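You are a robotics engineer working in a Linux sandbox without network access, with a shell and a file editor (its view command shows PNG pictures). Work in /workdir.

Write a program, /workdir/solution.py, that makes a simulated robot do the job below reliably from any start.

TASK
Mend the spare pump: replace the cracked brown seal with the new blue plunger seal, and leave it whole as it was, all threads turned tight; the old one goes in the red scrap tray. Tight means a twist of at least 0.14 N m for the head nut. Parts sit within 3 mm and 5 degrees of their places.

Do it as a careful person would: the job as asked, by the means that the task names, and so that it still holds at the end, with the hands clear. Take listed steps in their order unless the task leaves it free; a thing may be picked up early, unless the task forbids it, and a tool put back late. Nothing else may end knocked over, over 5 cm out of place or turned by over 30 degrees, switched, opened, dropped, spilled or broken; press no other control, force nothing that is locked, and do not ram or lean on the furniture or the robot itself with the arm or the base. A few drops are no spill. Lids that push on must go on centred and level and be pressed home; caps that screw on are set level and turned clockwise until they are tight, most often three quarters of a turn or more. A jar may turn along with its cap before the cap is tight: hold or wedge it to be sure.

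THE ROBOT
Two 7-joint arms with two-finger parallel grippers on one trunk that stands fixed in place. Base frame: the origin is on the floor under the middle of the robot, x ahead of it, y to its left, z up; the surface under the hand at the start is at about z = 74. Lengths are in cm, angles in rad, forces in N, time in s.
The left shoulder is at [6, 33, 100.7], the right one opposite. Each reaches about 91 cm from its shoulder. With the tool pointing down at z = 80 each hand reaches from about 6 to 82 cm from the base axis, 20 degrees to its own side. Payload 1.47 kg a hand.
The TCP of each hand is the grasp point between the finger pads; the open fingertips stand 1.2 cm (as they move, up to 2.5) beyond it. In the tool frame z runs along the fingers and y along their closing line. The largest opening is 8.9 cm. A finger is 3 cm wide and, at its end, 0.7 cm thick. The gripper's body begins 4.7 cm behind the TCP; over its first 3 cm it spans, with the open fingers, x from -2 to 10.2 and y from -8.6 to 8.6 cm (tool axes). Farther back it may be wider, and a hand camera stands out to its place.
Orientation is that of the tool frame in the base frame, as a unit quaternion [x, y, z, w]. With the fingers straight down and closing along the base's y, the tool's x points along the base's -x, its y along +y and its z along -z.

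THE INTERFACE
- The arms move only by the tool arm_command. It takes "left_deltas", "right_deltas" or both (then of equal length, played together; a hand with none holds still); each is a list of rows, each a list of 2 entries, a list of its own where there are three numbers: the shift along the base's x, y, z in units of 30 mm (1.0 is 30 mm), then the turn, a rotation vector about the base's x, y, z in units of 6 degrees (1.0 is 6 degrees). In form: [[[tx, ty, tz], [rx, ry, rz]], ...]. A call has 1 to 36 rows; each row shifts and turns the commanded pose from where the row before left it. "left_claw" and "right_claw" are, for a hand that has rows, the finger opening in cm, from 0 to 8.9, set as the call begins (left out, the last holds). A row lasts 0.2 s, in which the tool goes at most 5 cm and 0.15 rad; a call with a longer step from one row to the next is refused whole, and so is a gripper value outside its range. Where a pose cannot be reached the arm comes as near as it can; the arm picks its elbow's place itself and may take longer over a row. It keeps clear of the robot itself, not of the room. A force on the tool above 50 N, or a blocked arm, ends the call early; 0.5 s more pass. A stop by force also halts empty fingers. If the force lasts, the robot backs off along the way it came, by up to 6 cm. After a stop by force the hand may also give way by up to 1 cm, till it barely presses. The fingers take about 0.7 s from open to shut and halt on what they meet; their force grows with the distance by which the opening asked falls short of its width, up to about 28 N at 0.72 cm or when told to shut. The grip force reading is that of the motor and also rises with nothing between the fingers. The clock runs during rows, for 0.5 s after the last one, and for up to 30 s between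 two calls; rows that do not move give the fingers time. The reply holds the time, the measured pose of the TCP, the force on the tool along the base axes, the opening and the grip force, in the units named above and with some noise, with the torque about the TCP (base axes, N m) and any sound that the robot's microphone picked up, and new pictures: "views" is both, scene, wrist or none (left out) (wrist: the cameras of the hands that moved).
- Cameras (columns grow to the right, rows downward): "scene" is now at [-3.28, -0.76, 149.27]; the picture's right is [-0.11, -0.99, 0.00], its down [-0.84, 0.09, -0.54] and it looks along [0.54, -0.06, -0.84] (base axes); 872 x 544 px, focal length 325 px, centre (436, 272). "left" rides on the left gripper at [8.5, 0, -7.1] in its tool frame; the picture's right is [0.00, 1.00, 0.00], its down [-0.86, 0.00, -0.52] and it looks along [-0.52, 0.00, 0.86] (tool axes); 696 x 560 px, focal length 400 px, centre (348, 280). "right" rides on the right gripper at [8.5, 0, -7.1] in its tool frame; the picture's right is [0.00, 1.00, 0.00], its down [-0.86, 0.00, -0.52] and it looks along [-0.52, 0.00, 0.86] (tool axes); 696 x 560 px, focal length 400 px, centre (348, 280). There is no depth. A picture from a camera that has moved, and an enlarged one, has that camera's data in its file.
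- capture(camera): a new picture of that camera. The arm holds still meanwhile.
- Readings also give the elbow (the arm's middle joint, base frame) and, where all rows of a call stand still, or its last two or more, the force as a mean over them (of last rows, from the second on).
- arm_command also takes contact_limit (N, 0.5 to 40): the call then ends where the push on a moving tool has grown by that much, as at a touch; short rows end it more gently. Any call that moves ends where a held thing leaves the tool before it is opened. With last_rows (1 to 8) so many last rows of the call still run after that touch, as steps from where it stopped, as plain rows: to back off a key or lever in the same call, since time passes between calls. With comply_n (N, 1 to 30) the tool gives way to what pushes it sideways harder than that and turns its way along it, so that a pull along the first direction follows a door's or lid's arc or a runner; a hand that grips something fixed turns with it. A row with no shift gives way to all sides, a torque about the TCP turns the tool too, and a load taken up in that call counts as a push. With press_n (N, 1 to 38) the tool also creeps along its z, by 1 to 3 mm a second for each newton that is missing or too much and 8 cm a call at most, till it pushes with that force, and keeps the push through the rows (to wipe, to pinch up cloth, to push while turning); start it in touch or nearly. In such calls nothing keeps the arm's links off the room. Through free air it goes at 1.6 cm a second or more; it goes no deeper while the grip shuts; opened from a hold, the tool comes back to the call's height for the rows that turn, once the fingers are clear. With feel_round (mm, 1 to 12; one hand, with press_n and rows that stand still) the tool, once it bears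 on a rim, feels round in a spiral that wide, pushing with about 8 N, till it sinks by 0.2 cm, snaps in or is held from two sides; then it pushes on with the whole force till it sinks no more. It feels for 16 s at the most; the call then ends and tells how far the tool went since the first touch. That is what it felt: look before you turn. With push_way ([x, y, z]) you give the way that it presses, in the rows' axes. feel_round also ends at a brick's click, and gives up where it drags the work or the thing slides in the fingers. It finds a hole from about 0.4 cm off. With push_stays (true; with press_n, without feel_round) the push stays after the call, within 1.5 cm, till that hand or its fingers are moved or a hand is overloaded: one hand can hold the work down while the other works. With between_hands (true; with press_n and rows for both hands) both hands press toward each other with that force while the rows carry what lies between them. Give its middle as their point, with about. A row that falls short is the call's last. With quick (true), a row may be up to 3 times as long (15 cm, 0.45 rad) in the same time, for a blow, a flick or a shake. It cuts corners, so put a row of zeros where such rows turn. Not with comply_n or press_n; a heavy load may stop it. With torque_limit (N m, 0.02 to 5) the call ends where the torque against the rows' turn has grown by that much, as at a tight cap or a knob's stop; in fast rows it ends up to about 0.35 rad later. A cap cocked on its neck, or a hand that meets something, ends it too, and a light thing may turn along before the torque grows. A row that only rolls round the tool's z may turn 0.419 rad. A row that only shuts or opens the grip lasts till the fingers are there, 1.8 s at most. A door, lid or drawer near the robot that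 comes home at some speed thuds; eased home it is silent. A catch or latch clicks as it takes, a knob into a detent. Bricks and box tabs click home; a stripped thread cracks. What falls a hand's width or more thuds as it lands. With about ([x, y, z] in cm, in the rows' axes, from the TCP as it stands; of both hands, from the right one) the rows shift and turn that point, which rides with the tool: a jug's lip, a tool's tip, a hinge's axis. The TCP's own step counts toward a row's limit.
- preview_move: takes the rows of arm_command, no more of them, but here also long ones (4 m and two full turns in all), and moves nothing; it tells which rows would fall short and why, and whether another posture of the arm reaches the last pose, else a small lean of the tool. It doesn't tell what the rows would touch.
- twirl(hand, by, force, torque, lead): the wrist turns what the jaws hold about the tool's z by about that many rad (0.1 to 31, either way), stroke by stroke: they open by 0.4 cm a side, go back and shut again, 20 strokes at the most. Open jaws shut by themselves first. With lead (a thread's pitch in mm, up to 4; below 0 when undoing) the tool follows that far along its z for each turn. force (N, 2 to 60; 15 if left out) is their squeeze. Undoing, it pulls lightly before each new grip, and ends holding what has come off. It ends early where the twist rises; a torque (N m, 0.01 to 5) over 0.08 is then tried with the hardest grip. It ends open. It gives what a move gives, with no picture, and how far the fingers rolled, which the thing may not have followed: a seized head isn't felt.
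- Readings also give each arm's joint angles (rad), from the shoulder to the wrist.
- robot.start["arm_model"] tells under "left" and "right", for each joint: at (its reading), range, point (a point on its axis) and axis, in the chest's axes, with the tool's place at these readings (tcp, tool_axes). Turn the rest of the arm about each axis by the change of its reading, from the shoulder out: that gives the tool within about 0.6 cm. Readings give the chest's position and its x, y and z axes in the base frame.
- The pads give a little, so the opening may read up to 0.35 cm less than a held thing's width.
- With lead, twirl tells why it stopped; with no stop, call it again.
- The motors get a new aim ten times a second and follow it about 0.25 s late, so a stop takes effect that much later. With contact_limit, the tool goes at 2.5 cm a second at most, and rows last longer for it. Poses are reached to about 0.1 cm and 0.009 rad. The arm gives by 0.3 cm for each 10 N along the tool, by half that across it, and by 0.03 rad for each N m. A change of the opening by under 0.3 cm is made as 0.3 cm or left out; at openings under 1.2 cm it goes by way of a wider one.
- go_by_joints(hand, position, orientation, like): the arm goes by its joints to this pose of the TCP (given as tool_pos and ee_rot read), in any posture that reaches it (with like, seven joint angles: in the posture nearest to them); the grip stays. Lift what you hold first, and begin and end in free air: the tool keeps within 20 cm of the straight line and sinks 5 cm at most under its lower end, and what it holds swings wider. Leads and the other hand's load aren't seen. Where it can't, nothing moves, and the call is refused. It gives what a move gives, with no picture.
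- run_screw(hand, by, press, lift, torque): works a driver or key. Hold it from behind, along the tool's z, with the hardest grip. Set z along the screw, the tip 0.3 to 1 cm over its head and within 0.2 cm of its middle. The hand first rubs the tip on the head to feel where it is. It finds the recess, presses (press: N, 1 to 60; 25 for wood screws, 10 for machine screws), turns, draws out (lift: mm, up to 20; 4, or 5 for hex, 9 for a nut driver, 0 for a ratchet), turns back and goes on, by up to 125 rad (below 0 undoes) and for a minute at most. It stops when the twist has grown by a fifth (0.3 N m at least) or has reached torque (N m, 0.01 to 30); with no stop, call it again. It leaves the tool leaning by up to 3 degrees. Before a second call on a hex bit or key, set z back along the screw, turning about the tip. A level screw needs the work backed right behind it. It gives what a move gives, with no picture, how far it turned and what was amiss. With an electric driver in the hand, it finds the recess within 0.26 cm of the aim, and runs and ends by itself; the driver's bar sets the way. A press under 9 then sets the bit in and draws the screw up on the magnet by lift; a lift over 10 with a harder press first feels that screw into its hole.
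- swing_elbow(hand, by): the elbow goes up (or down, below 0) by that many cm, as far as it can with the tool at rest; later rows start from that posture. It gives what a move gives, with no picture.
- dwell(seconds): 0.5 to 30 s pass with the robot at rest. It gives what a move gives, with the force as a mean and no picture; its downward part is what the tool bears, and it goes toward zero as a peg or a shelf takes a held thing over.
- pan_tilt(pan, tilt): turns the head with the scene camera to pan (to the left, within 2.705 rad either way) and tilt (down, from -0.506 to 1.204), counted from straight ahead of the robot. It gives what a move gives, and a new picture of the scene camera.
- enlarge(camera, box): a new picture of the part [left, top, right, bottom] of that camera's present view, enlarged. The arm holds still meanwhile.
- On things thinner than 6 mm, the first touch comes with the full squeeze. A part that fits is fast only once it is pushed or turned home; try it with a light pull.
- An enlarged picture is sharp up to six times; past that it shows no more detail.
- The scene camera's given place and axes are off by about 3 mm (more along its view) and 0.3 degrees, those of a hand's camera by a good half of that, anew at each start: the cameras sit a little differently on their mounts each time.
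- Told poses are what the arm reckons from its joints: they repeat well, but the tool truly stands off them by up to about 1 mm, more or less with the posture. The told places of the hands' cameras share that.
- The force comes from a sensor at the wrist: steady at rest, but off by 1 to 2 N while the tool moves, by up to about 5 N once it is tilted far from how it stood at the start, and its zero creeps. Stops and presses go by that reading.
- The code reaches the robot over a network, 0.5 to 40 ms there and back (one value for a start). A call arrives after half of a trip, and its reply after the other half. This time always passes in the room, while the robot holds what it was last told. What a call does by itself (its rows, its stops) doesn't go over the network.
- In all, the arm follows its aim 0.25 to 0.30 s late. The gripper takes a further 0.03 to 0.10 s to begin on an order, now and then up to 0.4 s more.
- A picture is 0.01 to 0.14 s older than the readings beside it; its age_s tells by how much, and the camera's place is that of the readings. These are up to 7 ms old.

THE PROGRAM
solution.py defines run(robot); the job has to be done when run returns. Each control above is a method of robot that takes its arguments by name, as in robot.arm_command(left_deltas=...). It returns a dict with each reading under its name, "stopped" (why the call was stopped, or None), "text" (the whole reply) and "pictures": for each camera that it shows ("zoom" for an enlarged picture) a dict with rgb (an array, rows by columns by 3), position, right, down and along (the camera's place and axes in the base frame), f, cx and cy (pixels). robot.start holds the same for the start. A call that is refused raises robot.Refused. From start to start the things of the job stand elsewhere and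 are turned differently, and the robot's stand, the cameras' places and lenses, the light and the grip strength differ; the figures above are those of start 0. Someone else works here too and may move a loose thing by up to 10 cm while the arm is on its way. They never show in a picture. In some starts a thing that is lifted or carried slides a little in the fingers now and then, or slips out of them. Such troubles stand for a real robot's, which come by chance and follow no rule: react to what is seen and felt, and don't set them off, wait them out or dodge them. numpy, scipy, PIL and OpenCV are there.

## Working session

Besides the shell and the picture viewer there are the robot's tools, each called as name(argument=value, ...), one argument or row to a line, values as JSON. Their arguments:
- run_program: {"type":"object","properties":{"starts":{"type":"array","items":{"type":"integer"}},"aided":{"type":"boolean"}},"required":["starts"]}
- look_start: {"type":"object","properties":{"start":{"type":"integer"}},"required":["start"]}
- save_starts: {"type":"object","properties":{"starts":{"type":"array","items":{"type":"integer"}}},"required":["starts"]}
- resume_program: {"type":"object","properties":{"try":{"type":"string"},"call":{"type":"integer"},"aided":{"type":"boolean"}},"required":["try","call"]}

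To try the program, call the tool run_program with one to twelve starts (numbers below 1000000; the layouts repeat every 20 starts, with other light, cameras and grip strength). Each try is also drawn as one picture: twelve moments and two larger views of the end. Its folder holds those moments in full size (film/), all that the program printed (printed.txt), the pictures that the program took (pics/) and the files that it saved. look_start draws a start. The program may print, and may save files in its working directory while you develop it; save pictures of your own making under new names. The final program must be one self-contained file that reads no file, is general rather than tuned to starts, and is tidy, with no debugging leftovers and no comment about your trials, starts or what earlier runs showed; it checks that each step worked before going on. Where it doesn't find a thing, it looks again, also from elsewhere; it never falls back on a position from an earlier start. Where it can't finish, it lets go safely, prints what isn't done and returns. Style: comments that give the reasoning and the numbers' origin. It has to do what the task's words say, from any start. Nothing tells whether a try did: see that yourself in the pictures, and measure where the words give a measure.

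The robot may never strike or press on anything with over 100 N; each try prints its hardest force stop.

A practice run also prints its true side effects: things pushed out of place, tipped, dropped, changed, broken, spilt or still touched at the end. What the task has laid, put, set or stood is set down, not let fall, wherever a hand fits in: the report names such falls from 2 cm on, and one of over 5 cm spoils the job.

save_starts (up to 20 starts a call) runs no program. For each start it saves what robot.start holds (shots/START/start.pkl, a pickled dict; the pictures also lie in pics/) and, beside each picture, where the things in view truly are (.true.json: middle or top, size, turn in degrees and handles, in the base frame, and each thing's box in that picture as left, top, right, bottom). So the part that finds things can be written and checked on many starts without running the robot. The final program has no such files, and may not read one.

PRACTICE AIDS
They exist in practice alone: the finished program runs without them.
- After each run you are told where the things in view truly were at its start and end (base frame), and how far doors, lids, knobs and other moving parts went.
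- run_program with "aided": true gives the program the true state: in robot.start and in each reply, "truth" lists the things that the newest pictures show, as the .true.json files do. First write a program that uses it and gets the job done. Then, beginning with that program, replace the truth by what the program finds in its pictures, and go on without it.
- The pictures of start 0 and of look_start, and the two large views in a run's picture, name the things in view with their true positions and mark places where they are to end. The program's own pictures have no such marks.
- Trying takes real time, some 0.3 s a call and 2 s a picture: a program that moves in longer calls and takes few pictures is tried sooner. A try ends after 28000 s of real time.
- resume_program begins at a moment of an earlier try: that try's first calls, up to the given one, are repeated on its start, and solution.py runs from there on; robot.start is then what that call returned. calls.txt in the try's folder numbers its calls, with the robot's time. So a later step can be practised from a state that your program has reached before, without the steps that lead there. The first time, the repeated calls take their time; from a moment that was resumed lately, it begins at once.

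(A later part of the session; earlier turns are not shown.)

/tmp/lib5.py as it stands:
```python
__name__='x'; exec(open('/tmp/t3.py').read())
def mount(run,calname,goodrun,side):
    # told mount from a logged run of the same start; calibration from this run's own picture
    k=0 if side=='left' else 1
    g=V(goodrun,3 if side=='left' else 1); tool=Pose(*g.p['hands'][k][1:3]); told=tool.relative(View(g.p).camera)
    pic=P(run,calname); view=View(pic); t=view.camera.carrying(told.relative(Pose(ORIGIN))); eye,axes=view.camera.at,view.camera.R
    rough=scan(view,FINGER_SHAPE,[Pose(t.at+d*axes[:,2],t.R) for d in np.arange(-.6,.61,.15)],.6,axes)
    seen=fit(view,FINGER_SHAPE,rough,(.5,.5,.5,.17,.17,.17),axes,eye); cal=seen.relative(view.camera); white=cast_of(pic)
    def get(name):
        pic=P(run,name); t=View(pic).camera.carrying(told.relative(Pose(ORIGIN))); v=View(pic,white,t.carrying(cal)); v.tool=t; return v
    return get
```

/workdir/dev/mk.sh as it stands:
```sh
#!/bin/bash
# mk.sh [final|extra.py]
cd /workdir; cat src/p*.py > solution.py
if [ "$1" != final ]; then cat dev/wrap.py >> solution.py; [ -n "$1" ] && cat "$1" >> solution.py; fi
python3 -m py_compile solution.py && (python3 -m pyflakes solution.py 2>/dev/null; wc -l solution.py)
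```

```bash
cd /workdir && diff -ru dev/src_077 src | head -300
```

```text
diff -ru dev/src_077/p2_vision.py src/p2_vision.py
--- dev/src_077/p2_vision.py	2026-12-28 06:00:48.389329778 +0000
+++ src/p2_vision.py	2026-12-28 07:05:38.873659996 +0000
@@ -136,6 +136,12 @@
     return pose
 
 
+def fit_long(view, shape, pose, play, pivot=None):
+    """Only its short ends place a long thing lengthwise, and a fit feels them from no more than 2 mm off."""
+    starts = [pose.carrying(Pose([x, 0, 0])) for x in (0, -0.35, 0.35, -0.7, 0.7)]
+    return max((fit(view, shape, start, play, pivot=pivot) for start in starts), key=lambda pose: pose.match)
+
+
 def patches(view, colour):
     """Middle and size (px) of each patch of a colour."""
     mask = (colour(*view.shares(view.smooth)) & (view.clear > 0)).astype(np.uint8)
diff -ru dev/src_077/p3_things.py src/p3_things.py
--- dev/src_077/p3_things.py	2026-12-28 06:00:48.389351097 +0000
+++ src/p3_things.py	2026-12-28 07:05:38.874530102 +0000
@@ -309,7 +309,7 @@
                       for step in np.arange(-3, 3.1, 0.5)]
             rough = scan(view, thing.shape, turned, 0.35)
         play = LOOSE_PLAY if rough.tilt > 45 and not thing.small else LEVEL_PLAY
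-        pose = fit(view, thing.shape, rough, play, pivot=middle)
+        pose = (fit if thing.small else fit_long)(view, thing.shape, rough, play, pivot=middle)
         if pose.match > 0.45 and thing.has_colour(view, pose):
             pose.match -= thing.doubt(view, pose)
             found.append(pose)
diff -ru dev/src_077/p5_bench.py src/p5_bench.py
--- dev/src_077/p5_bench.py	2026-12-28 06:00:48.389393540 +0000
+++ src/p5_bench.py	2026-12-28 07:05:38.876230166 +0000
@@ -41,8 +41,9 @@
     def headroom(self, hand, at, angles, body):
         """The point, raised till hand and load pass over all that is within 2 cm of them."""
         points = body @ attitude(angles).T + at
-        # A load goes low, where a slip does least harm; but a small one over the tray's rim.
-        least = TABLE + (1.5 if hand.load is self.stack else 3.2)
+        # A load goes low, where a slip does least harm; but a small one over the tray's rim, and
+        # the wrench higher by the 3 cm that it can sag between the pads without falling out.
+        least = TABLE + {self.stack: 1.5, self.wrench: 6.2}.get(hand.load, 3.2)
         return at + UP * max(0, (np.maximum(self.room().floor(points, 2) + 1.5, least) - points[:, 2]).max())
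 
     def route(self, hand, at):
diff -ru dev/src_077/p6_job.py src/p6_job.py
--- dev/src_077/p6_job.py	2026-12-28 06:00:48.389417926 +0000
+++ src/p6_job.py	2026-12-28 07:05:38.877243989 +0000
@@ -10,6 +10,7 @@
     def __init__(self, robot):
         super().__init__(robot)
         self.studs = self.plunger = None  # the nuts' seats, and the old seal's x on the pump
+        self.tight = set()  # the nuts that have borne the twist
 
     def on_pump(self, x, height=0.0, yaw=0.0):
         return self.pump.pose.carrying(Pose([x, 0, DECK + height], turn(yaw)))
@@ -31,8 +32,10 @@
         view = hand.look()
         heights = [0] if seated else np.arange(0, 2.1, 0.3)  # a seal that is not home holds it up
         guesses = [self.on_pump(0, height, yaw) for height in heights for yaw in (-2, -1, 0, 1, 2)]
-        rough = scan(view, self.stack.shape, guesses, 1.5 if seated else 0.1)
-        pose = fit(view, self.stack.shape, rough, LEVEL_PLAY if seated else (0.04, 0.04, 0.3, 1, 1, 0.3))
+        if seated:
+            pose = fit_long(view, self.stack.shape, scan(view, self.stack.shape, guesses, 1.5), LEVEL_PLAY)
+        else:
+            pose = fit(view, self.stack.shape, scan(view, self.stack.shape, guesses, 0.1), (0.04, 0.04, 0.3, 1, 1, 0.3))
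         return pose if pose.match > 0.35 and self.stack.has_colour(view, pose) else None
 
     def nut_on(self, k, seated=False):
@@ -46,7 +49,7 @@
         view, shape = hand.look(seat.place(ring(1.5, 1))), self.nuts[k].shape
         rises = [0] if seated else np.arange(0, 1.4, 0.1)
         guesses = [Pose(seat.at + UP * rise, turn(yaw)) for rise in rises for yaw in range(0, 60, 10)]
-        rough = scan(view, shape, guesses, 0.4 if seated else 0.06)
+        rough = scan(view, shape, guesses, 0.7 if seated else 0.06)
         pose = fit(view, shape, rough, LEVEL_PLAY if seated else (0.03, 0.03, 0.3, 0.01, 0.01, 8))
         return pose if pose.match > 0.45 else None
 
@@ -67,7 +70,6 @@
         if pose is None:
             raise Trouble('the pump head is not to be seen from above')
         self.pump.pose = Pose(np.append(pose.at[:2], TABLE), turn(pose.yaw))
-        self.stack.pose = self.on_pump(0)
         self.studs = [self.on_pump(x, HEAD_TOP) for x in STUDS]
         for k in (1, 0):
             pose = self.nut_on(k, seated=True)
@@ -75,6 +77,11 @@
                 raise Trouble('a head nut is not to be seen')
             self.studs[k].at[:2] = pose.at[:2]
             self.nuts[k].pose, self.nuts[k].lost = pose, False
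+        # The enlarged nuts are the surer marks, but are seen in another posture, which costs a millimetre.
+        between = (self.studs[0].at + self.studs[1].at)[:2] / 2
+        if norm(between - self.pump.pose.at[:2]) > 0.2:
+            self.pump.pose.at[:2] = between
+        self.stack.pose = self.on_pump(0)
 
     # ----- fitting a held thing
 
@@ -116,12 +123,12 @@
     def height_over(self, hand, goal):
         return hand.held.at[2] - goal.at[2]
 
-    def ease_down(self, hand, goal, rim, play):
+    def ease_down(self, hand, goal, rim, play, sight=None):
         """Lower the load to its goal, into a fit that begins `rim` above that and leaves `play` all round.
 
         Where it stands on the rim, it is raised and tried a little aside, in a sunflower's pattern
         that leaves no gap as wide as the play. Where it rubs farther in, the hand leans on it and
-        gives way to the push from the side.
+        gives way to the push from the side. `sight` is the line along which the goal was seen.
         """
         offsets = [turn(137.5 * k) @ [0.7 * play * math.sqrt(k), 0, 0] for k in range(1, 61)]
         hand.go(*self.over(hand, goal, rim + 0.8), pace=0.5, touch=4)
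@@ -144,7 +151,12 @@
             else:
                 hand.shift(UP * 0.5, pace=0.5)
                 hand.go(*self.over(hand, Pose(goal.at + offsets.pop(0), goal.R), self.height_over(hand, goal)))
-        raise Trouble(f'{hand.load.name} does not go down into its place')
+        if sight is None or abs(height - rim) > 0.6:
+            raise Trouble(f'{hand.load.name} does not go down into its place')
+        # A stretched arm can stand some millimetres higher or lower than it reads, and then the goal
+        # is that much farther or nearer on its sight line. The touch has told by how much.
+        hand.shift(UP, pace=0.5)
+        self.ease_down(hand, Pose(goal.at + sight * (height - rim) / sight[2], goal.R), rim, play)
 
     # ----- taking it apart
 
@@ -392,26 +404,35 @@
             raise Trouble(f'{target.name} is not to be seen from the wrench')
         exact = goal(pose.at, yaw + wrap(pose.yaw - target.pose.yaw, 60))
         hand.go(*self.over(hand, exact, rim + 1.7))
-        self.ease_down(hand, exact, rim, 0.05)
+        self.ease_down(hand, exact, rim, 0.05, pose.at + UP * rim - view.camera.at)
 
     def tighten(self, k):
         hand, nut = self.hands[1], self.nuts[k]
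-        if hand.load is None:
-            self.take_wrench(hand)
         for _ in range(3):
-            self.dock(hand, nut, nut.pose.yaw, 60, 0, nut.size[2])
-            hand.shift(UP * 0.15)
-            tip = hand.hold.at
-            free, twist = hand.twist_about(tip), 0
-            while twist < TIGHT and hand.angles[0] > 22:
-                hand.swivel(-4, tip)
-                twist = hand.twist_about(tip) - free
-            nut.pose = Pose(nut.pose.at, turn(hand.held.yaw + 4))
-            hand.swivel(4, tip)  # within the socket's play, to free it
-            self.lift(hand, nut.size[2] + 1.7)
-            if twist >= TIGHT:
-                return
-        raise Trouble('the nut does not get tight')
+            if nut not in self.tight:
+                if hand.load is None:
+                    self.take_wrench(hand)
+                self.stroke(hand, nut)
+        if nut not in self.tight:
+            raise Trouble('the nut does not get tight')
+
+    def stroke(self, hand, nut):
+        """Turn a nut till it is tight or the wrist is at its end, and lift the socket off."""
+        self.dock(hand, nut, nut.pose.yaw, 60, 0, nut.size[2])
+        hand.shift(UP * 0.15)
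+        tip = hand.hold.at
+        free = hand.twist_about(tip)
+        while nut not in self.tight and hand.angles[0] > 22:
+            hand.swivel(-4, tip)
+            if hand.twist_about(tip) - free >= TIGHT:
+                self.tight.add(nut)
+        nut.pose = Pose(nut.pose.at, turn(hand.held.yaw + 4))
+        # Back within the socket's play: with 0.1 N m left on it, it takes 25 N to pull it off.
+        for angle in (4, 1.5, 1.5):
+            hand.swivel(angle, tip)
+            if hand.twist_about(tip) - free < 0.05:
+                break
+        self.lift(hand, nut.size[2] + 1.7, 35)
 
     def return_wrench(self):
         hand = self.hands[1]
```

```bash
cd /workdir && dev/mk.sh && cat dev/wrap.py && cat dev/sum.sh && cat dev/lib5.py
```

```text
1961 solution.py


# ======================= DEV WRAPPER (not in the final program)
import builtins, pickle, traceback, functools, time as _time
np.set_printoptions(precision=2, suppress=True, linewidth=200)
_D = dict(depth=0, n=0, t=0, truth=None, job=None, view=None)
def log(*a):
    with open('log.txt', 'a') as f: builtins.print('%5.0f' % _D['t'], ' ' * _D['depth'], *a, file=f)
def _fmt(x):
    if isinstance(x, Pose): return 'P%s y%.1f t%.1f m%.2f' % (x.at, x.yaw, x.tilt, x.match)
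    if isinstance(x, Thing): return x.name.split()[-2 if 'seal' in x.name[-5:] else -1]
    if isinstance(x, Hand): return x.side[0].upper()
    if isinstance(x, View): return 'v%d' % getattr(x, 'n', -1)
    if isinstance(x, np.ndarray): return str(x)
    if isinstance(x, (tuple, list)): return '(' + ' '.join(map(_fmt, x)) + ')'
    if isinstance(x, float): return '%.2f' % x
    return str(x)
def _trace(cls, names, enter=False):
    for name in names.split():
        def mk(f, name=name):
            @functools.wraps(f)
            def g(self, *a, **k):
                if enter: log('>', name, *map(_fmt, a))
                _D['depth'] += enter
                try: r = f(self, *a, **k)
                except Exception as e:
                    _D['depth'] -= enter
                    if not getattr(e, 'told', 0): log('!!', name, repr(e)); e.told = 1
                    raise
                _D['depth'] -= enter
                if not enter:
                    x = ''
                    if name == 'see': x = _fmt(a[1].pose) + _err(a[1])
                    if name in ('check_hold', 'shut_on', 'measure_wrench'): x = 'hold ' + _fmt(a[0].hold) + ' open %.2f' % a[0].opening + _err(a[0].load, a[0].tool.carrying(a[0].hold))
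                    if name == 'find_wrench': x = _fmt(self.stand.pose) + ' ' + _fmt(self.wrench.pose)
                    log(name, *map(_fmt, a), '->', _fmt(r), x)
                return r
            return g
        if hasattr(cls, name): setattr(cls, name, mk(getattr(cls, name)))
def _err(thing, pose=None):
    pose = pose or thing.pose
    if not _D['truth'] or pose is None: return ''
    key = {'nut': 'nut', 'case': 'seal case'}.get(_fmt(thing), _fmt(thing)); m = pose.place(thing.centre)
    c = [t for t in _D['truth'] if key in t['name'] and 'centre' in t]
    if not c: return ' (no truth)'
    t = min(c, key=lambda t: norm(t['centre'] - m))
    return ' ERR %s yaw %.0f tilt %s' % (m - t['centre'] - [0, 0, key == 'seal case'], wrap(pose.yaw - t['yaw'], thing.period or 1e-9), t['tilt'])
_trace(Bench, 'survey hunt confirm pick take park set_down', True)
_trace(Bench, 'see shut_on best_grip')
_trace(Job, 'recover_wrench measure_pump remove_nut remove_stack find_old_seal scrap_old_seal fit_new_seal replace_stack replace_nut take_wrench tighten return_wrench regroup ease_down dock slip_over_plunger', True)
_trace(Job, 'stack_on_pump nut_on seal_on check_hold find_wrench measure_wrench')
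_trace(Hand, 'twirl calibrate raise_elbow unwind')
_uw = Hand.unwind
def _u(self):
    log('Q before', self._read('joint angles')); _uw(self); log('Q after', self._read('joint angles'))
Hand.unwind = _u
_follow = Hand.follow
def _f(self, points, angles, **k):
    try: r = _follow(self, points, angles, **k)
    finally:
        if k.get('touch') or VERBOSE or k.get('tip') is not None:
            tip = k.get('tip', ORIGIN)
            log('.', _fmt(self), 'to', np.array(points[-1]), 'is', self.tool.place(tip), self.angles.round(1), 'F', self.force, 'tw %.2f' % self.twist_about(tip), 'TOUCH' if locals().get('r') else '')
    return r
Hand.follow = _f
_vinit = View.__init__
def _v(self, picture, white=1.0, camera=None):
    _vinit(self, picture, white, camera); self.n = _D['n']; _D['n'] += 1
    h = _D['job'] and [(x.side, x.tool.at, x.tool.R, x.opening, x.hold and (x.hold.at, x.hold.R)) for x in _D['job'].hands]
    p = dict(picture, rgb=cv2.imencode('.png', np.asarray(picture['rgb']))[1], camera=(self.camera.at, self.camera.R), white=white, truth=_D['truth'], hands=h)
    pickle.dump(p, open('v%03d.pkl' % self.n, 'wb'))
View.__init__ = _v
class _Robot:
    def __init__(s, r): s.r = r; s.start = r.start; s.Refused = r.Refused
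    def __getattr__(s, name):
        def f(**k):
            _D['calls'] = _D.get('calls', 0) + 1; r = getattr(s.r, name)(**k); _D['t'] = r.get('time_s', _D['t']); _D['truth'] = r.get('truth')
            if r.get('stopped') and 'as much as was asked' not in r['stopped'] and name != 'twirl': log('STOP', name, r['stopped'][:200])
            if name == 'preview_move' and 'fall short' in r['text']: log('PREVIEW', r['text'][:200])
            if 'sound' in r.get('text', '').lower() or 'heard' in r.get('text', '').lower(): log('SOUND', [l for l in r['text'].split('\n') if 'sound' in l.lower() or 'heard' in l.lower()])
            return r
        return f
_jinit = Job.__init__
def _j(self, robot):
    _jinit(self, robot); _D['job'] = self
    if RESUME:
        S = pickle.load(open('/workdir/runs/%s/ck%02d.pkl' % RESUME[:2], 'rb')); _D['calls'] = S['calls']
        P = lambda x: x and Pose(*x)
        for t, p in zip(self.things, S['poses']): t.pose = P(p); t.lost = p is None
        self.__dict__.update(S['misc']); self.studs = [Pose(*p) for p in S['studs']]
        for h, (aim, ang, load, hold, cam, white, n) in zip(self.hands, S['hands']):
            h.aim, h.angles, h.load, h.hold = aim, ang, load is not None and self.things[load] or None, P(hold)
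            h.sight = View(dict(rgb=np.zeros((560, 696, 3), np.uint8), right=[1, 0, 0], down=[0, 1, 0], along=[0, 0, 1], position=[0, 0, 0], f=n[0], cx=n[1][0] + .5, cy=n[1][1] + .5), white=white); h.sight.camera = P(cam)
RESUME = None
_steps, _insist = Job.steps, Job.insist
Job.steps = lambda self: _steps(self)[RESUME[1] if RESUME else 0:RESUME[2] if RESUME and len(RESUME) > 2 else None]
def _i(self, step, *a):
    k = [s[1:] for s in _steps(self)].index((step, *a)); P = lambda p: p and (p.at, p.R)
    if k:
        pickle.dump(dict(calls=_D['calls'], poses=[P(t.pose) for t in self.things], misc={k: v for k, v in self.__dict__.items() if k in ('white', 'plunger')}, studs=[P(p) for p in self.studs or []],
            hands=[(h.aim, h.angles, self.things.index(h.load) if h.load else None, P(h.hold), P(h.sight.camera), h.sight.white, (h.sight.f, h.sight.centre)) for h in self.hands]), open('ck%02d.pkl' % k, 'wb'))
        log('== step', k, 'call', _D['calls'])
    return _insist(self, step, *a)
Job.insist = _i
Job.__init__ = _j
_run = run
VERBOSE = 0
def run(robot):
    try: _run(_Robot(robot))
    except Exception: log(traceback.format_exc()); print('CRASH', traceback.format_exc()[-300:])
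    log('END cpu %.0f' % _time.process_time())
#!/bin/bash
# sum.sh 039: troubles, pecks and final twists of each try
for d in /workdir/runs/$1_start*; do
  echo "$(basename $d): touches $(grep -c TOUCH $d/log.txt) twists $(grep -B2 -E 'tw .*' $d/log.txt | awk '/ tw /{for(i=1;i<=NF;i++) if($i=="tw") t=$(i+1); if(p>0.2&&t<0.1) printf "%s ",p; p=t}') cpu $(grep END $d/log.txt | awk '{print $NF}')"
  grep -E '!!|SOUND|Error|PREVIEW' $d/log.txt | awk '$1>5' | sed 's/  */ /g' | cut -c1-130 | head -${2:-6}
done
__name__='x'; exec(open('/workdir/dev/t3.py').read())
def mount(run,calname,goodrun,side):
    # told mount from a logged run of the same start; calibration from this run's own picture
    k=0 if side=='left' else 1
    g=V(goodrun,3 if side=='left' else 1); tool=Pose(*g.p['hands'][k][1:3]); told=tool.relative(View(g.p).camera)
    pic=P(run,calname); view=View(pic); t=view.camera.carrying(told.relative(Pose(ORIGIN))); eye,axes=view.camera.at,view.camera.R
    rough=scan(view,FINGER_SHAPE,[Pose(t.at+d*axes[:,2],t.R) for d in np.arange(-.6,.61,.15)],.6,axes)
    seen=fit(view,FINGER_SHAPE,rough,(.5,.5,.5,.17,.17,.17),axes,eye); cal=seen.relative(view.camera); white=cast_of(pic)
    def get(name):
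        pic=P(run,name); t=View(pic).camera.carrying(told.relative(Pose(ORIGIN))); v=View(pic,white,t.carrying(cal)); v.tool=t; return v
    return get
```

run_program(
  starts=[610,611,612,613,614,615,616,617,618,619,623,627],
)

```text
start 610: the program ran to its end; ended at 1381 s after 680 calls; force stops 0; side effects: none; picture: runs/084_start610/film.png
truly, at the start (base frame, cm): blue plunger seal middle [33.9, 3.3, 74.5], turned -145.0 degrees; seal case middle [46.5, 15.0, 83.4], turned -90.0 degrees; brass pump head middle [46.5, 15.0, 86.2], turned -90.0 degrees; head nut middle [46.5, 20.6, 87.8], turned -90.0 degrees; head nut middle [46.5, 9.4, 87.8], turned -90.0 degrees; red scrap tray top [29.2, -13.2, 74.4], turned 34.0 degrees; tee socket wrench middle [47.0, -18.0, 79.5], turned -90.0 degrees; red scrap tray middle [29.2, -13.2, 75.3], turned 34.0 degrees
truly, at the end (base frame, cm): seal case middle [46.5, 15.0, 83.4], turned -90.0 degrees; brass pump head middle [46.5, 15.0, 86.2], turned -90.0 degrees; head nut middle [46.5, 20.6, 87.8], turned -111.0 degrees; head nut middle [46.5, 9.4, 87.8], turned -172.0 degrees; cracked brown seal middle [29.7, -12.9, 74.9], turned -85.0 degrees; red scrap tray top [29.2, -13.2, 74.4], turned 34.0 degrees; tee socket wrench middle [47.0, -18.1, 79.5], turned -89.0 degrees
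The pump is mended.

start 611: the program ran to its end; ended at 1069 s after 359 calls; force stops 0; side effects: none; picture: runs/084_start611/film.png
truly, at the start (base frame, cm): blue plunger seal middle [62.5, -13.5, 74.5], turned -10.0 degrees; seal case middle [46.5, 5.0, 83.4], turned -90.0 degrees; brass pump head middle [46.5, 5.0, 86.2], turned -90.0 degrees; head nut middle [46.5, 10.6, 87.8], turned -90.0 degrees; head nut middle [46.5, -0.6, 87.8], turned -90.0 degrees; red scrap tray top [31.0, -31.0, 74.4], turned -90.0 degrees; tee socket wrench middle [47.0, -28.0, 79.5], turned -90.0 degrees; pump leaflet middle [75.2, 10.4, 87.3], turned -90.0 degrees; red scrap tray middle [31.0, -31.0, 75.3], turned -90.0 degrees
truly, at the end (base frame, cm): seal case middle [46.5, 5.0, 83.4], turned -90.0 degrees; brass pump head middle [46.5, 5.0, 86.2], turned -90.0 degrees; head nut middle [46.5, 10.6, 87.8], turned -113.0 degrees; head nut middle [46.5, -0.6, 87.8], turned -176.0 degrees; cracked brown seal middle [31.1, -31.0, 74.9], turned -89.0 degrees; red scrap tray top [31.0, -31.0, 74.4], turned -90.0 degrees; red scrap tray middle [31.0, -31.0, 75.3], turned -90.0 degrees; tee socket wrench middle [47.0, -28.0, 79.5], turned -90.0 degrees
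The pump is mended.

start 612: the program ran to its end; ended at 1029 s after 333 calls; force stops 0; side effects: none; picture: runs/084_start612/film.png
truly, at the start (base frame, cm): blue plunger seal middle [37.0, -6.0, 74.5], turned 177.0 degrees; seal case middle [56.5, 0.0, 83.4], turned -90.0 degrees; brass pump head middle [56.5, 0.0, 86.2], turned -90.0 degrees; head nut middle [56.5, 5.6, 87.8], turned -90.0 degrees; head nut middle [56.5, -5.6, 87.8], turned -90.0 degrees; red scrap tray top [38.8, -23.3, 74.4], turned -177.0 degrees; red scrap tray middle [38.8, -23.3, 75.3], turned -177.0 degrees; tee socket wrench middle [57.0, -33.0, 79.5], turned -90.0 degrees
truly, at the end (base frame, cm): seal case middle [56.5, 0.0, 83.4], turned -90.0 degrees; brass pump head middle [56.5, 0.0, 86.2], turned -90.0 degrees; head nut middle [56.5, 5.6, 87.8], turned -116.0 degrees; head nut middle [56.5, -5.6, 87.8], turned -176.0 degrees; cracked brown seal middle [38.8, -23.4, 74.9], turned -90.0 degrees; red scrap tray top [38.8, -23.3, 74.4], turned -177.0 degrees; red scrap tray middle [38.8, -23.3, 75.3], turned -177.0 degrees; tee socket wrench middle [57.0, -33.1, 79.5], turned -90.0 degrees
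The pump is mended.

start 613: the program ran to its end; ended at 1082 s after 377 calls; force stops 0; side effects: none; picture: runs/084_start613/film.png
truly, at the start (base frame, cm): blue plunger seal middle [38.1, 4.9, 74.5], turned -115.0 degrees; seal case middle [51.5, 10.0, 83.4], turned -90.0 degrees; brass pump head middle [51.5, 10.0, 86.2], turned -90.0 degrees; head nut middle [51.5, 15.6, 87.8], turned -90.0 degrees; head nut middle [51.5, 4.4, 87.8], turned -90.0 degrees; red scrap tray top [33.2, -16.1, 74.4], turned -109.0 degrees; tee socket wrench middle [52.0, -23.0, 79.5], turned -90.0 degrees; red scrap tray middle [33.2, -16.1, 75.3], turned -109.0 degrees; pump leaflet middle [71.4, 1.1, 87.3], turned -88.0 degrees
truly, at the end (base frame, cm): seal case middle [51.5, 10.0, 83.4], turned -90.0 degrees; brass pump head middle [51.5, 10.0, 86.2], turned -90.0 degrees; head nut middle [51.5, 15.6, 87.8], turned -174.0 degrees; head nut middle [51.5, 4.4, 87.8], turned -168.0 degrees; cracked brown seal middle [33.3, -16.0, 74.9], turned -89.0 degrees; red scrap tray top [33.2, -16.1, 74.4], turned -109.0 degrees; tee socket wrench middle [52.0, -23.1, 79.5], turned -90.0 degrees
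The pump is mended.

start 614: the program ran to its end; ended at 1090 s after 387 calls; force stops 0; side effects: none; picture: runs/084_start614/film.png
truly, at the start (base frame, cm): blue plunger seal middle [38.9, -32.3, 74.5], turned -98.0 degrees; seal case middle [46.5, 0.0, 83.4], turned -90.0 degrees; brass pump head middle [46.5, 0.0, 86.2], turned -90.0 degrees; head nut middle [46.5, 5.6, 87.8], turned -90.0 degrees; head nut middle [46.5, -5.6, 87.8], turned -90.0 degrees; red scrap tray top [28.4, -10.2, 74.4], turned 147.0 degrees; red scrap tray middle [28.4, -10.2, 75.3], turned 147.0 degrees; tee socket wrench middle [47.0, -33.0, 79.5], turned -90.0 degrees; pump leaflet middle [70.8, 4.7, 87.3], turned -85.0 degrees
truly, at the end (base frame, cm): seal case middle [46.5, 0.0, 83.4], turned -90.0 degrees; brass pump head middle [46.5, 0.0, 86.2], turned -90.0 degrees; head nut middle [46.5, 5.6, 87.8], turned -112.0 degrees; head nut middle [46.5, -5.6, 87.8], turned -171.0 degrees; cracked brown seal middle [28.4, -10.2, 74.9], turned -84.0 degrees; red scrap tray top [28.4, -10.2, 74.4], turned 147.0 degrees; tee socket wrench middle [47.0, -33.0, 79.5], turned -90.0 degrees
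The pump is mended.

start 615: the program ran to its end; ended at 1049 s after 360 calls; force stops 0; side effects: none; picture: runs/084_start615/film.png
truly, at the start (base frame, cm): blue plunger seal middle [37.7, 15.5, 74.5], turned -90.0 degrees; seal case middle [51.5, 15.0, 83.4], turned -90.0 degrees; brass pump head middle [51.5, 15.0, 86.2], turned -90.0 degrees; head nut middle [51.5, 20.6, 87.8], turned -90.0 degrees; head nut middle [51.5, 9.4, 87.8], turned -90.0 degrees; red scrap tray top [33.0, -7.8, 74.4], turned -134.0 degrees; tee socket wrench middle [52.0, -18.0, 79.5], turned -90.0 degrees; red scrap tray middle [33.0, -7.8, 75.3], turned -134.0 degrees
truly, at the end (base frame, cm): seal case middle [51.5, 15.0, 83.4], turned -90.0 degrees; brass pump head middle [51.4, 15.0, 86.2], turned -90.0 degrees; head nut middle [51.5, 20.6, 87.8], turned -54.0 degrees; head nut middle [51.5, 9.4, 87.8], turned -164.0 degrees; cracked brown seal middle [33.3, -7.7, 74.9], turned -89.0 degrees; red scrap tray top [33.0, -7.8, 74.4], turned -134.0 degrees
The pump is mended.

start 616: the program ran to its end; ended at 1078 s after 378 calls; force stops 0; side effects: none; picture: runs/084_start616/film.png
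truly, at the start (base frame, cm): blue plunger seal middle [33.3, -14.2, 74.5], turned -14.0 degrees; seal case middle [46.5, 10.0, 83.4], turned -90.0 degrees; brass pump head middle [46.5, 10.0, 86.2], turned -90.0 degrees; head nut middle [46.5, 15.6, 87.8], turned -90.0 degrees; head nut middle [46.5, 4.4, 87.8], turned -90.0 degrees; red scrap tray top [31.0, -26.0, 74.4], turned -90.0 degrees; tee socket wrench middle [47.0, -23.0, 79.5], turned -90.0 degrees; red scrap tray middle [31.0, -26.0, 75.3], turned -90.0 degrees
truly, at the end (base frame, cm): seal case middle [46.5, 10.0, 83.4], turned -90.0 degrees; brass pump head middle [46.5, 10.0, 86.2], turned -90.0 degrees; head nut middle [46.5, 15.6, 87.8], turned -114.0 degrees; head nut middle [46.5, 4.4, 87.8], turned -174.0 degrees; cracked brown seal middle [31.0, -26.0, 74.9], turned -85.0 degrees; red scrap tray top [31.0, -26.1, 74.4], turned -90.0 degrees; red scrap tray middle [31.0, -26.1, 75.3], turned -90.0 degrees; tee socket wrench middle [47.0, -23.0, 79.5], turned -90.0 degrees
The pump is mended.

start 617: the program ran to its end; ended at 1062 s after 350 calls; force stops 0; side effects: none; picture: runs/084_start617/film.png
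truly, at the start (base frame, cm): blue plunger seal middle [37.0, -8.4, 74.5], turned 68.0 degrees; seal case middle [46.5, 0.0, 83.4], turned -90.0 degrees; brass pump head middle [46.5, 0.0, 86.2], turned -90.0 degrees; head nut middle [46.5, 5.6, 87.8], turned -90.0 degrees; head nut middle [46.5, -5.6, 87.8], turned -90.0 degrees; red scrap tray top [27.4, -23.5, 74.4], turned 170.0 degrees; tee socket wrench middle [47.0, -33.0, 79.5], turned -90.0 degrees; red scrap tray middle [27.4, -23.5, 75.3], turned 170.0 degrees
truly, at the end (base frame, cm): seal case middle [46.5, 0.0, 83.4], turned -90.0 degrees; brass pump head middle [46.5, 0.0, 86.2], turned -90.0 degrees; head nut middle [46.5, 5.6, 87.8], turned -109.0 degrees; head nut middle [46.5, -5.6, 87.8], turned -114.0 degrees; cracked brown seal middle [27.4, -23.4, 74.9], turned -89.0 degrees; red scrap tray top [27.4, -23.6, 74.4], turned 170.0 degrees; tee socket wrench middle [47.0, -33.1, 79.5], turned -90.0 degrees; red scrap tray middle [27.4, -23.6, 75.3], turned 170.0 degrees
The pump is mended.

start 618: the program ran to its end; ended at 1063 s after 360 calls; force stops 0; side effects: none; picture: runs/084_start618/film.png
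truly, at the start (base frame, cm): blue plunger seal middle [42.4, -21.0, 74.5], turned -146.0 degrees; seal case middle [56.5, 10.0, 83.4], turned -90.0 degrees; brass pump head middle [56.5, 10.0, 86.2], turned -90.0 degrees; head nut middle [56.5, 15.6, 87.8], turned -90.0 degrees; head nut middle [56.5, 4.4, 87.8], turned -90.0 degrees; red scrap tray top [34.7, -2.9, 74.4], turned -83.0 degrees; tee socket wrench middle [57.0, -23.0, 79.5], turned -90.0 degrees; red scrap tray middle [34.7, -2.9, 75.3], turned -83.0 degrees
truly, at the end (base frame, cm): seal case middle [56.5, 10.0, 83.4], turned -90.0 degrees; brass pump head middle [56.5, 10.0, 86.2], turned -90.0 degrees; head nut middle [56.5, 15.6, 87.8], turned -117.0 degrees; head nut middle [56.5, 4.4, 87.8], turned -173.0 degrees; cracked brown seal middle [34.8, -2.9, 74.9], turned -90.0 degrees; red scrap tray top [34.7, -2.9, 74.4], turned -83.0 degrees
The pump is mended.

start 619: the program ran to its end; ended at 1077 s after 374 calls; force stops 0; side effects: none; picture: runs/084_start619/film.png
truly, at the start (base frame, cm): blue plunger seal middle [35.6, -3.9, 74.5], turned -109.0 degrees; seal case middle [46.5, 15.0, 83.4], turned -90.0 degrees; brass pump head middle [46.5, 15.0, 86.2], turned -90.0 degrees; head nut middle [46.5, 20.6, 87.8], turned -90.0 degrees; head nut middle [46.5, 9.4, 87.8], turned -90.0 degrees; red scrap tray top [31.2, -16.6, 74.4], turned 12.0 degrees; tee socket wrench middle [47.0, -18.0, 79.5], turned -90.0 degrees; red scrap tray middle [31.2, -16.6, 75.3], turned 12.0 degrees
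truly, at the end (base frame, cm): seal case middle [46.5, 15.0, 83.4], turned -90.0 degrees; brass pump head middle [46.5, 15.0, 86.2], turned -90.0 degrees; head nut middle [46.5, 20.6, 87.8], turned -169.0 degrees; head nut middle [46.5, 9.4, 87.8], turned -167.0 degrees; cracked brown seal middle [31.3, -16.5, 74.9], turned -89.0 degrees; red scrap tray top [31.2, -16.6, 74.4], turned 12.0 degrees; tee socket wrench middle [47.0, -18.0, 79.5], turned -90.0 degrees
The pump is mended.

start 623: the program ran to its end; ended at 1070 s after 349 calls; force stops 0; side effects: none; picture: runs/084_start623/film.png
truly, at the start (base frame, cm): blue plunger seal middle [50.8, 8.1, 74.5], turned 165.0 degrees; seal case middle [61.5, 15.0, 83.4], turned -90.0 degrees; brass pump head middle [61.5, 15.0, 86.2], turned -90.0 degrees; head nut middle [61.5, 20.6, 87.8], turned -90.0 degrees; head nut middle [61.5, 9.4, 87.8], turned -90.0 degrees; red scrap tray top [46.0, -21.0, 74.4], turned -90.0 degrees; tee socket wrench middle [62.0, -18.0, 79.5], turned -90.0 degrees; red scrap tray middle [46.0, -21.0, 75.3], turned -90.0 degrees
truly, at the end (base frame, cm): seal case middle [61.5, 15.0, 83.4], turned -90.0 degrees; brass pump head middle [61.5, 15.0, 86.2], turned -90.0 degrees; head nut middle [61.5, 20.6, 87.8], turned -51.0 degrees; head nut middle [61.5, 9.4, 87.8], turned -109.0 degrees; cracked brown seal middle [46.0, -21.1, 74.9], turned -89.0 degrees; red scrap tray top [46.0, -21.0, 74.4], turned -90.0 degrees
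The pump is mended.

start 627: the program ran to its end; ended at 1034 s after 339 calls; force stops 0; side effects: none; picture: runs/084_start627/film.png
truly, at the start (base frame, cm): blue plunger seal middle [35.7, -8.6, 74.5], turned -90.0 degrees; seal case middle [46.5, 10.0, 83.4], turned -90.0 degrees; brass pump head middle [46.5, 10.0, 86.2], turned -90.0 degrees; head nut middle [46.5, 15.6, 87.8], turned -90.0 degrees; head nut middle [46.5, 4.4, 87.8], turned -90.0 degrees; red scrap tray top [31.8, -21.3, 74.4], turned -129.0 degrees; tee socket wrench middle [47.0, -23.0, 79.5], turned -90.0 degrees; red scrap tray middle [31.8, -21.3, 75.3], turned -129.0 degrees
truly, at the end (base frame, cm): seal case middle [46.5, 9.9, 83.4], turned -90.0 degrees; brass pump head middle [46.5, 9.9, 86.2], turned -90.0 degrees; head nut middle [46.5, 15.6, 87.8], turned -109.0 degrees; head nut middle [46.5, 4.4, 87.8], turned -178.0 degrees; cracked brown seal middle [31.8, -21.3, 74.9], turned -89.0 degrees; red scrap tray top [31.8, -21.3, 74.4], turned -129.0 degrees; tee socket wrench middle [47.0, -23.0, 79.5], turned -90.0 degrees; red scrap tray middle [31.8, -21.3, 75.3], turned -129.0 degrees
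The pump is mended.
```

```bash
cd /workdir && cp -r src dev/src_084 && dev/sum.sh 084 10
```

```text
084_start610: touches 90 twists 0.50  cpu 33
 571 !! shut_on Trouble('the fingers did not shut on a head nut')
084_start611: touches 17 twists 0.43 0.35  cpu 28
084_start612: touches 9 twists 0.43 0.43  cpu 30
084_start613: touches 16 twists 0.39 0.49  cpu 34
 536 !! replace_stack Dropped('the head with the seal case slipped out of the fingers')
084_start614: touches 19 twists 0.36 0.37  cpu 31
 448 !! scrap_old_seal Dropped('the brown seal slipped out of the fingers')
084_start615: touches 13 twists 0.32 0.42  cpu 28
 480 !! pick Dropped('the blue seal is not in the fingers')
084_start616: touches 14 twists 0.38 0.36  cpu 32
 502 !! check_hold Trouble('the blue seal has slid in the fingers')
084_start617: touches 14 twists 0.42 0.34  cpu 28
084_start618: touches 13 twists 0.44  cpu 33
084_start619: touches 12 twists 0.35 0.37  cpu 31
 758 !! replace_nut Dropped('a head nut slipped out of the fingers')
084_start623: touches 14 twists 0.47  cpu 31
084_start627: touches 11 twists  cpu 29
```

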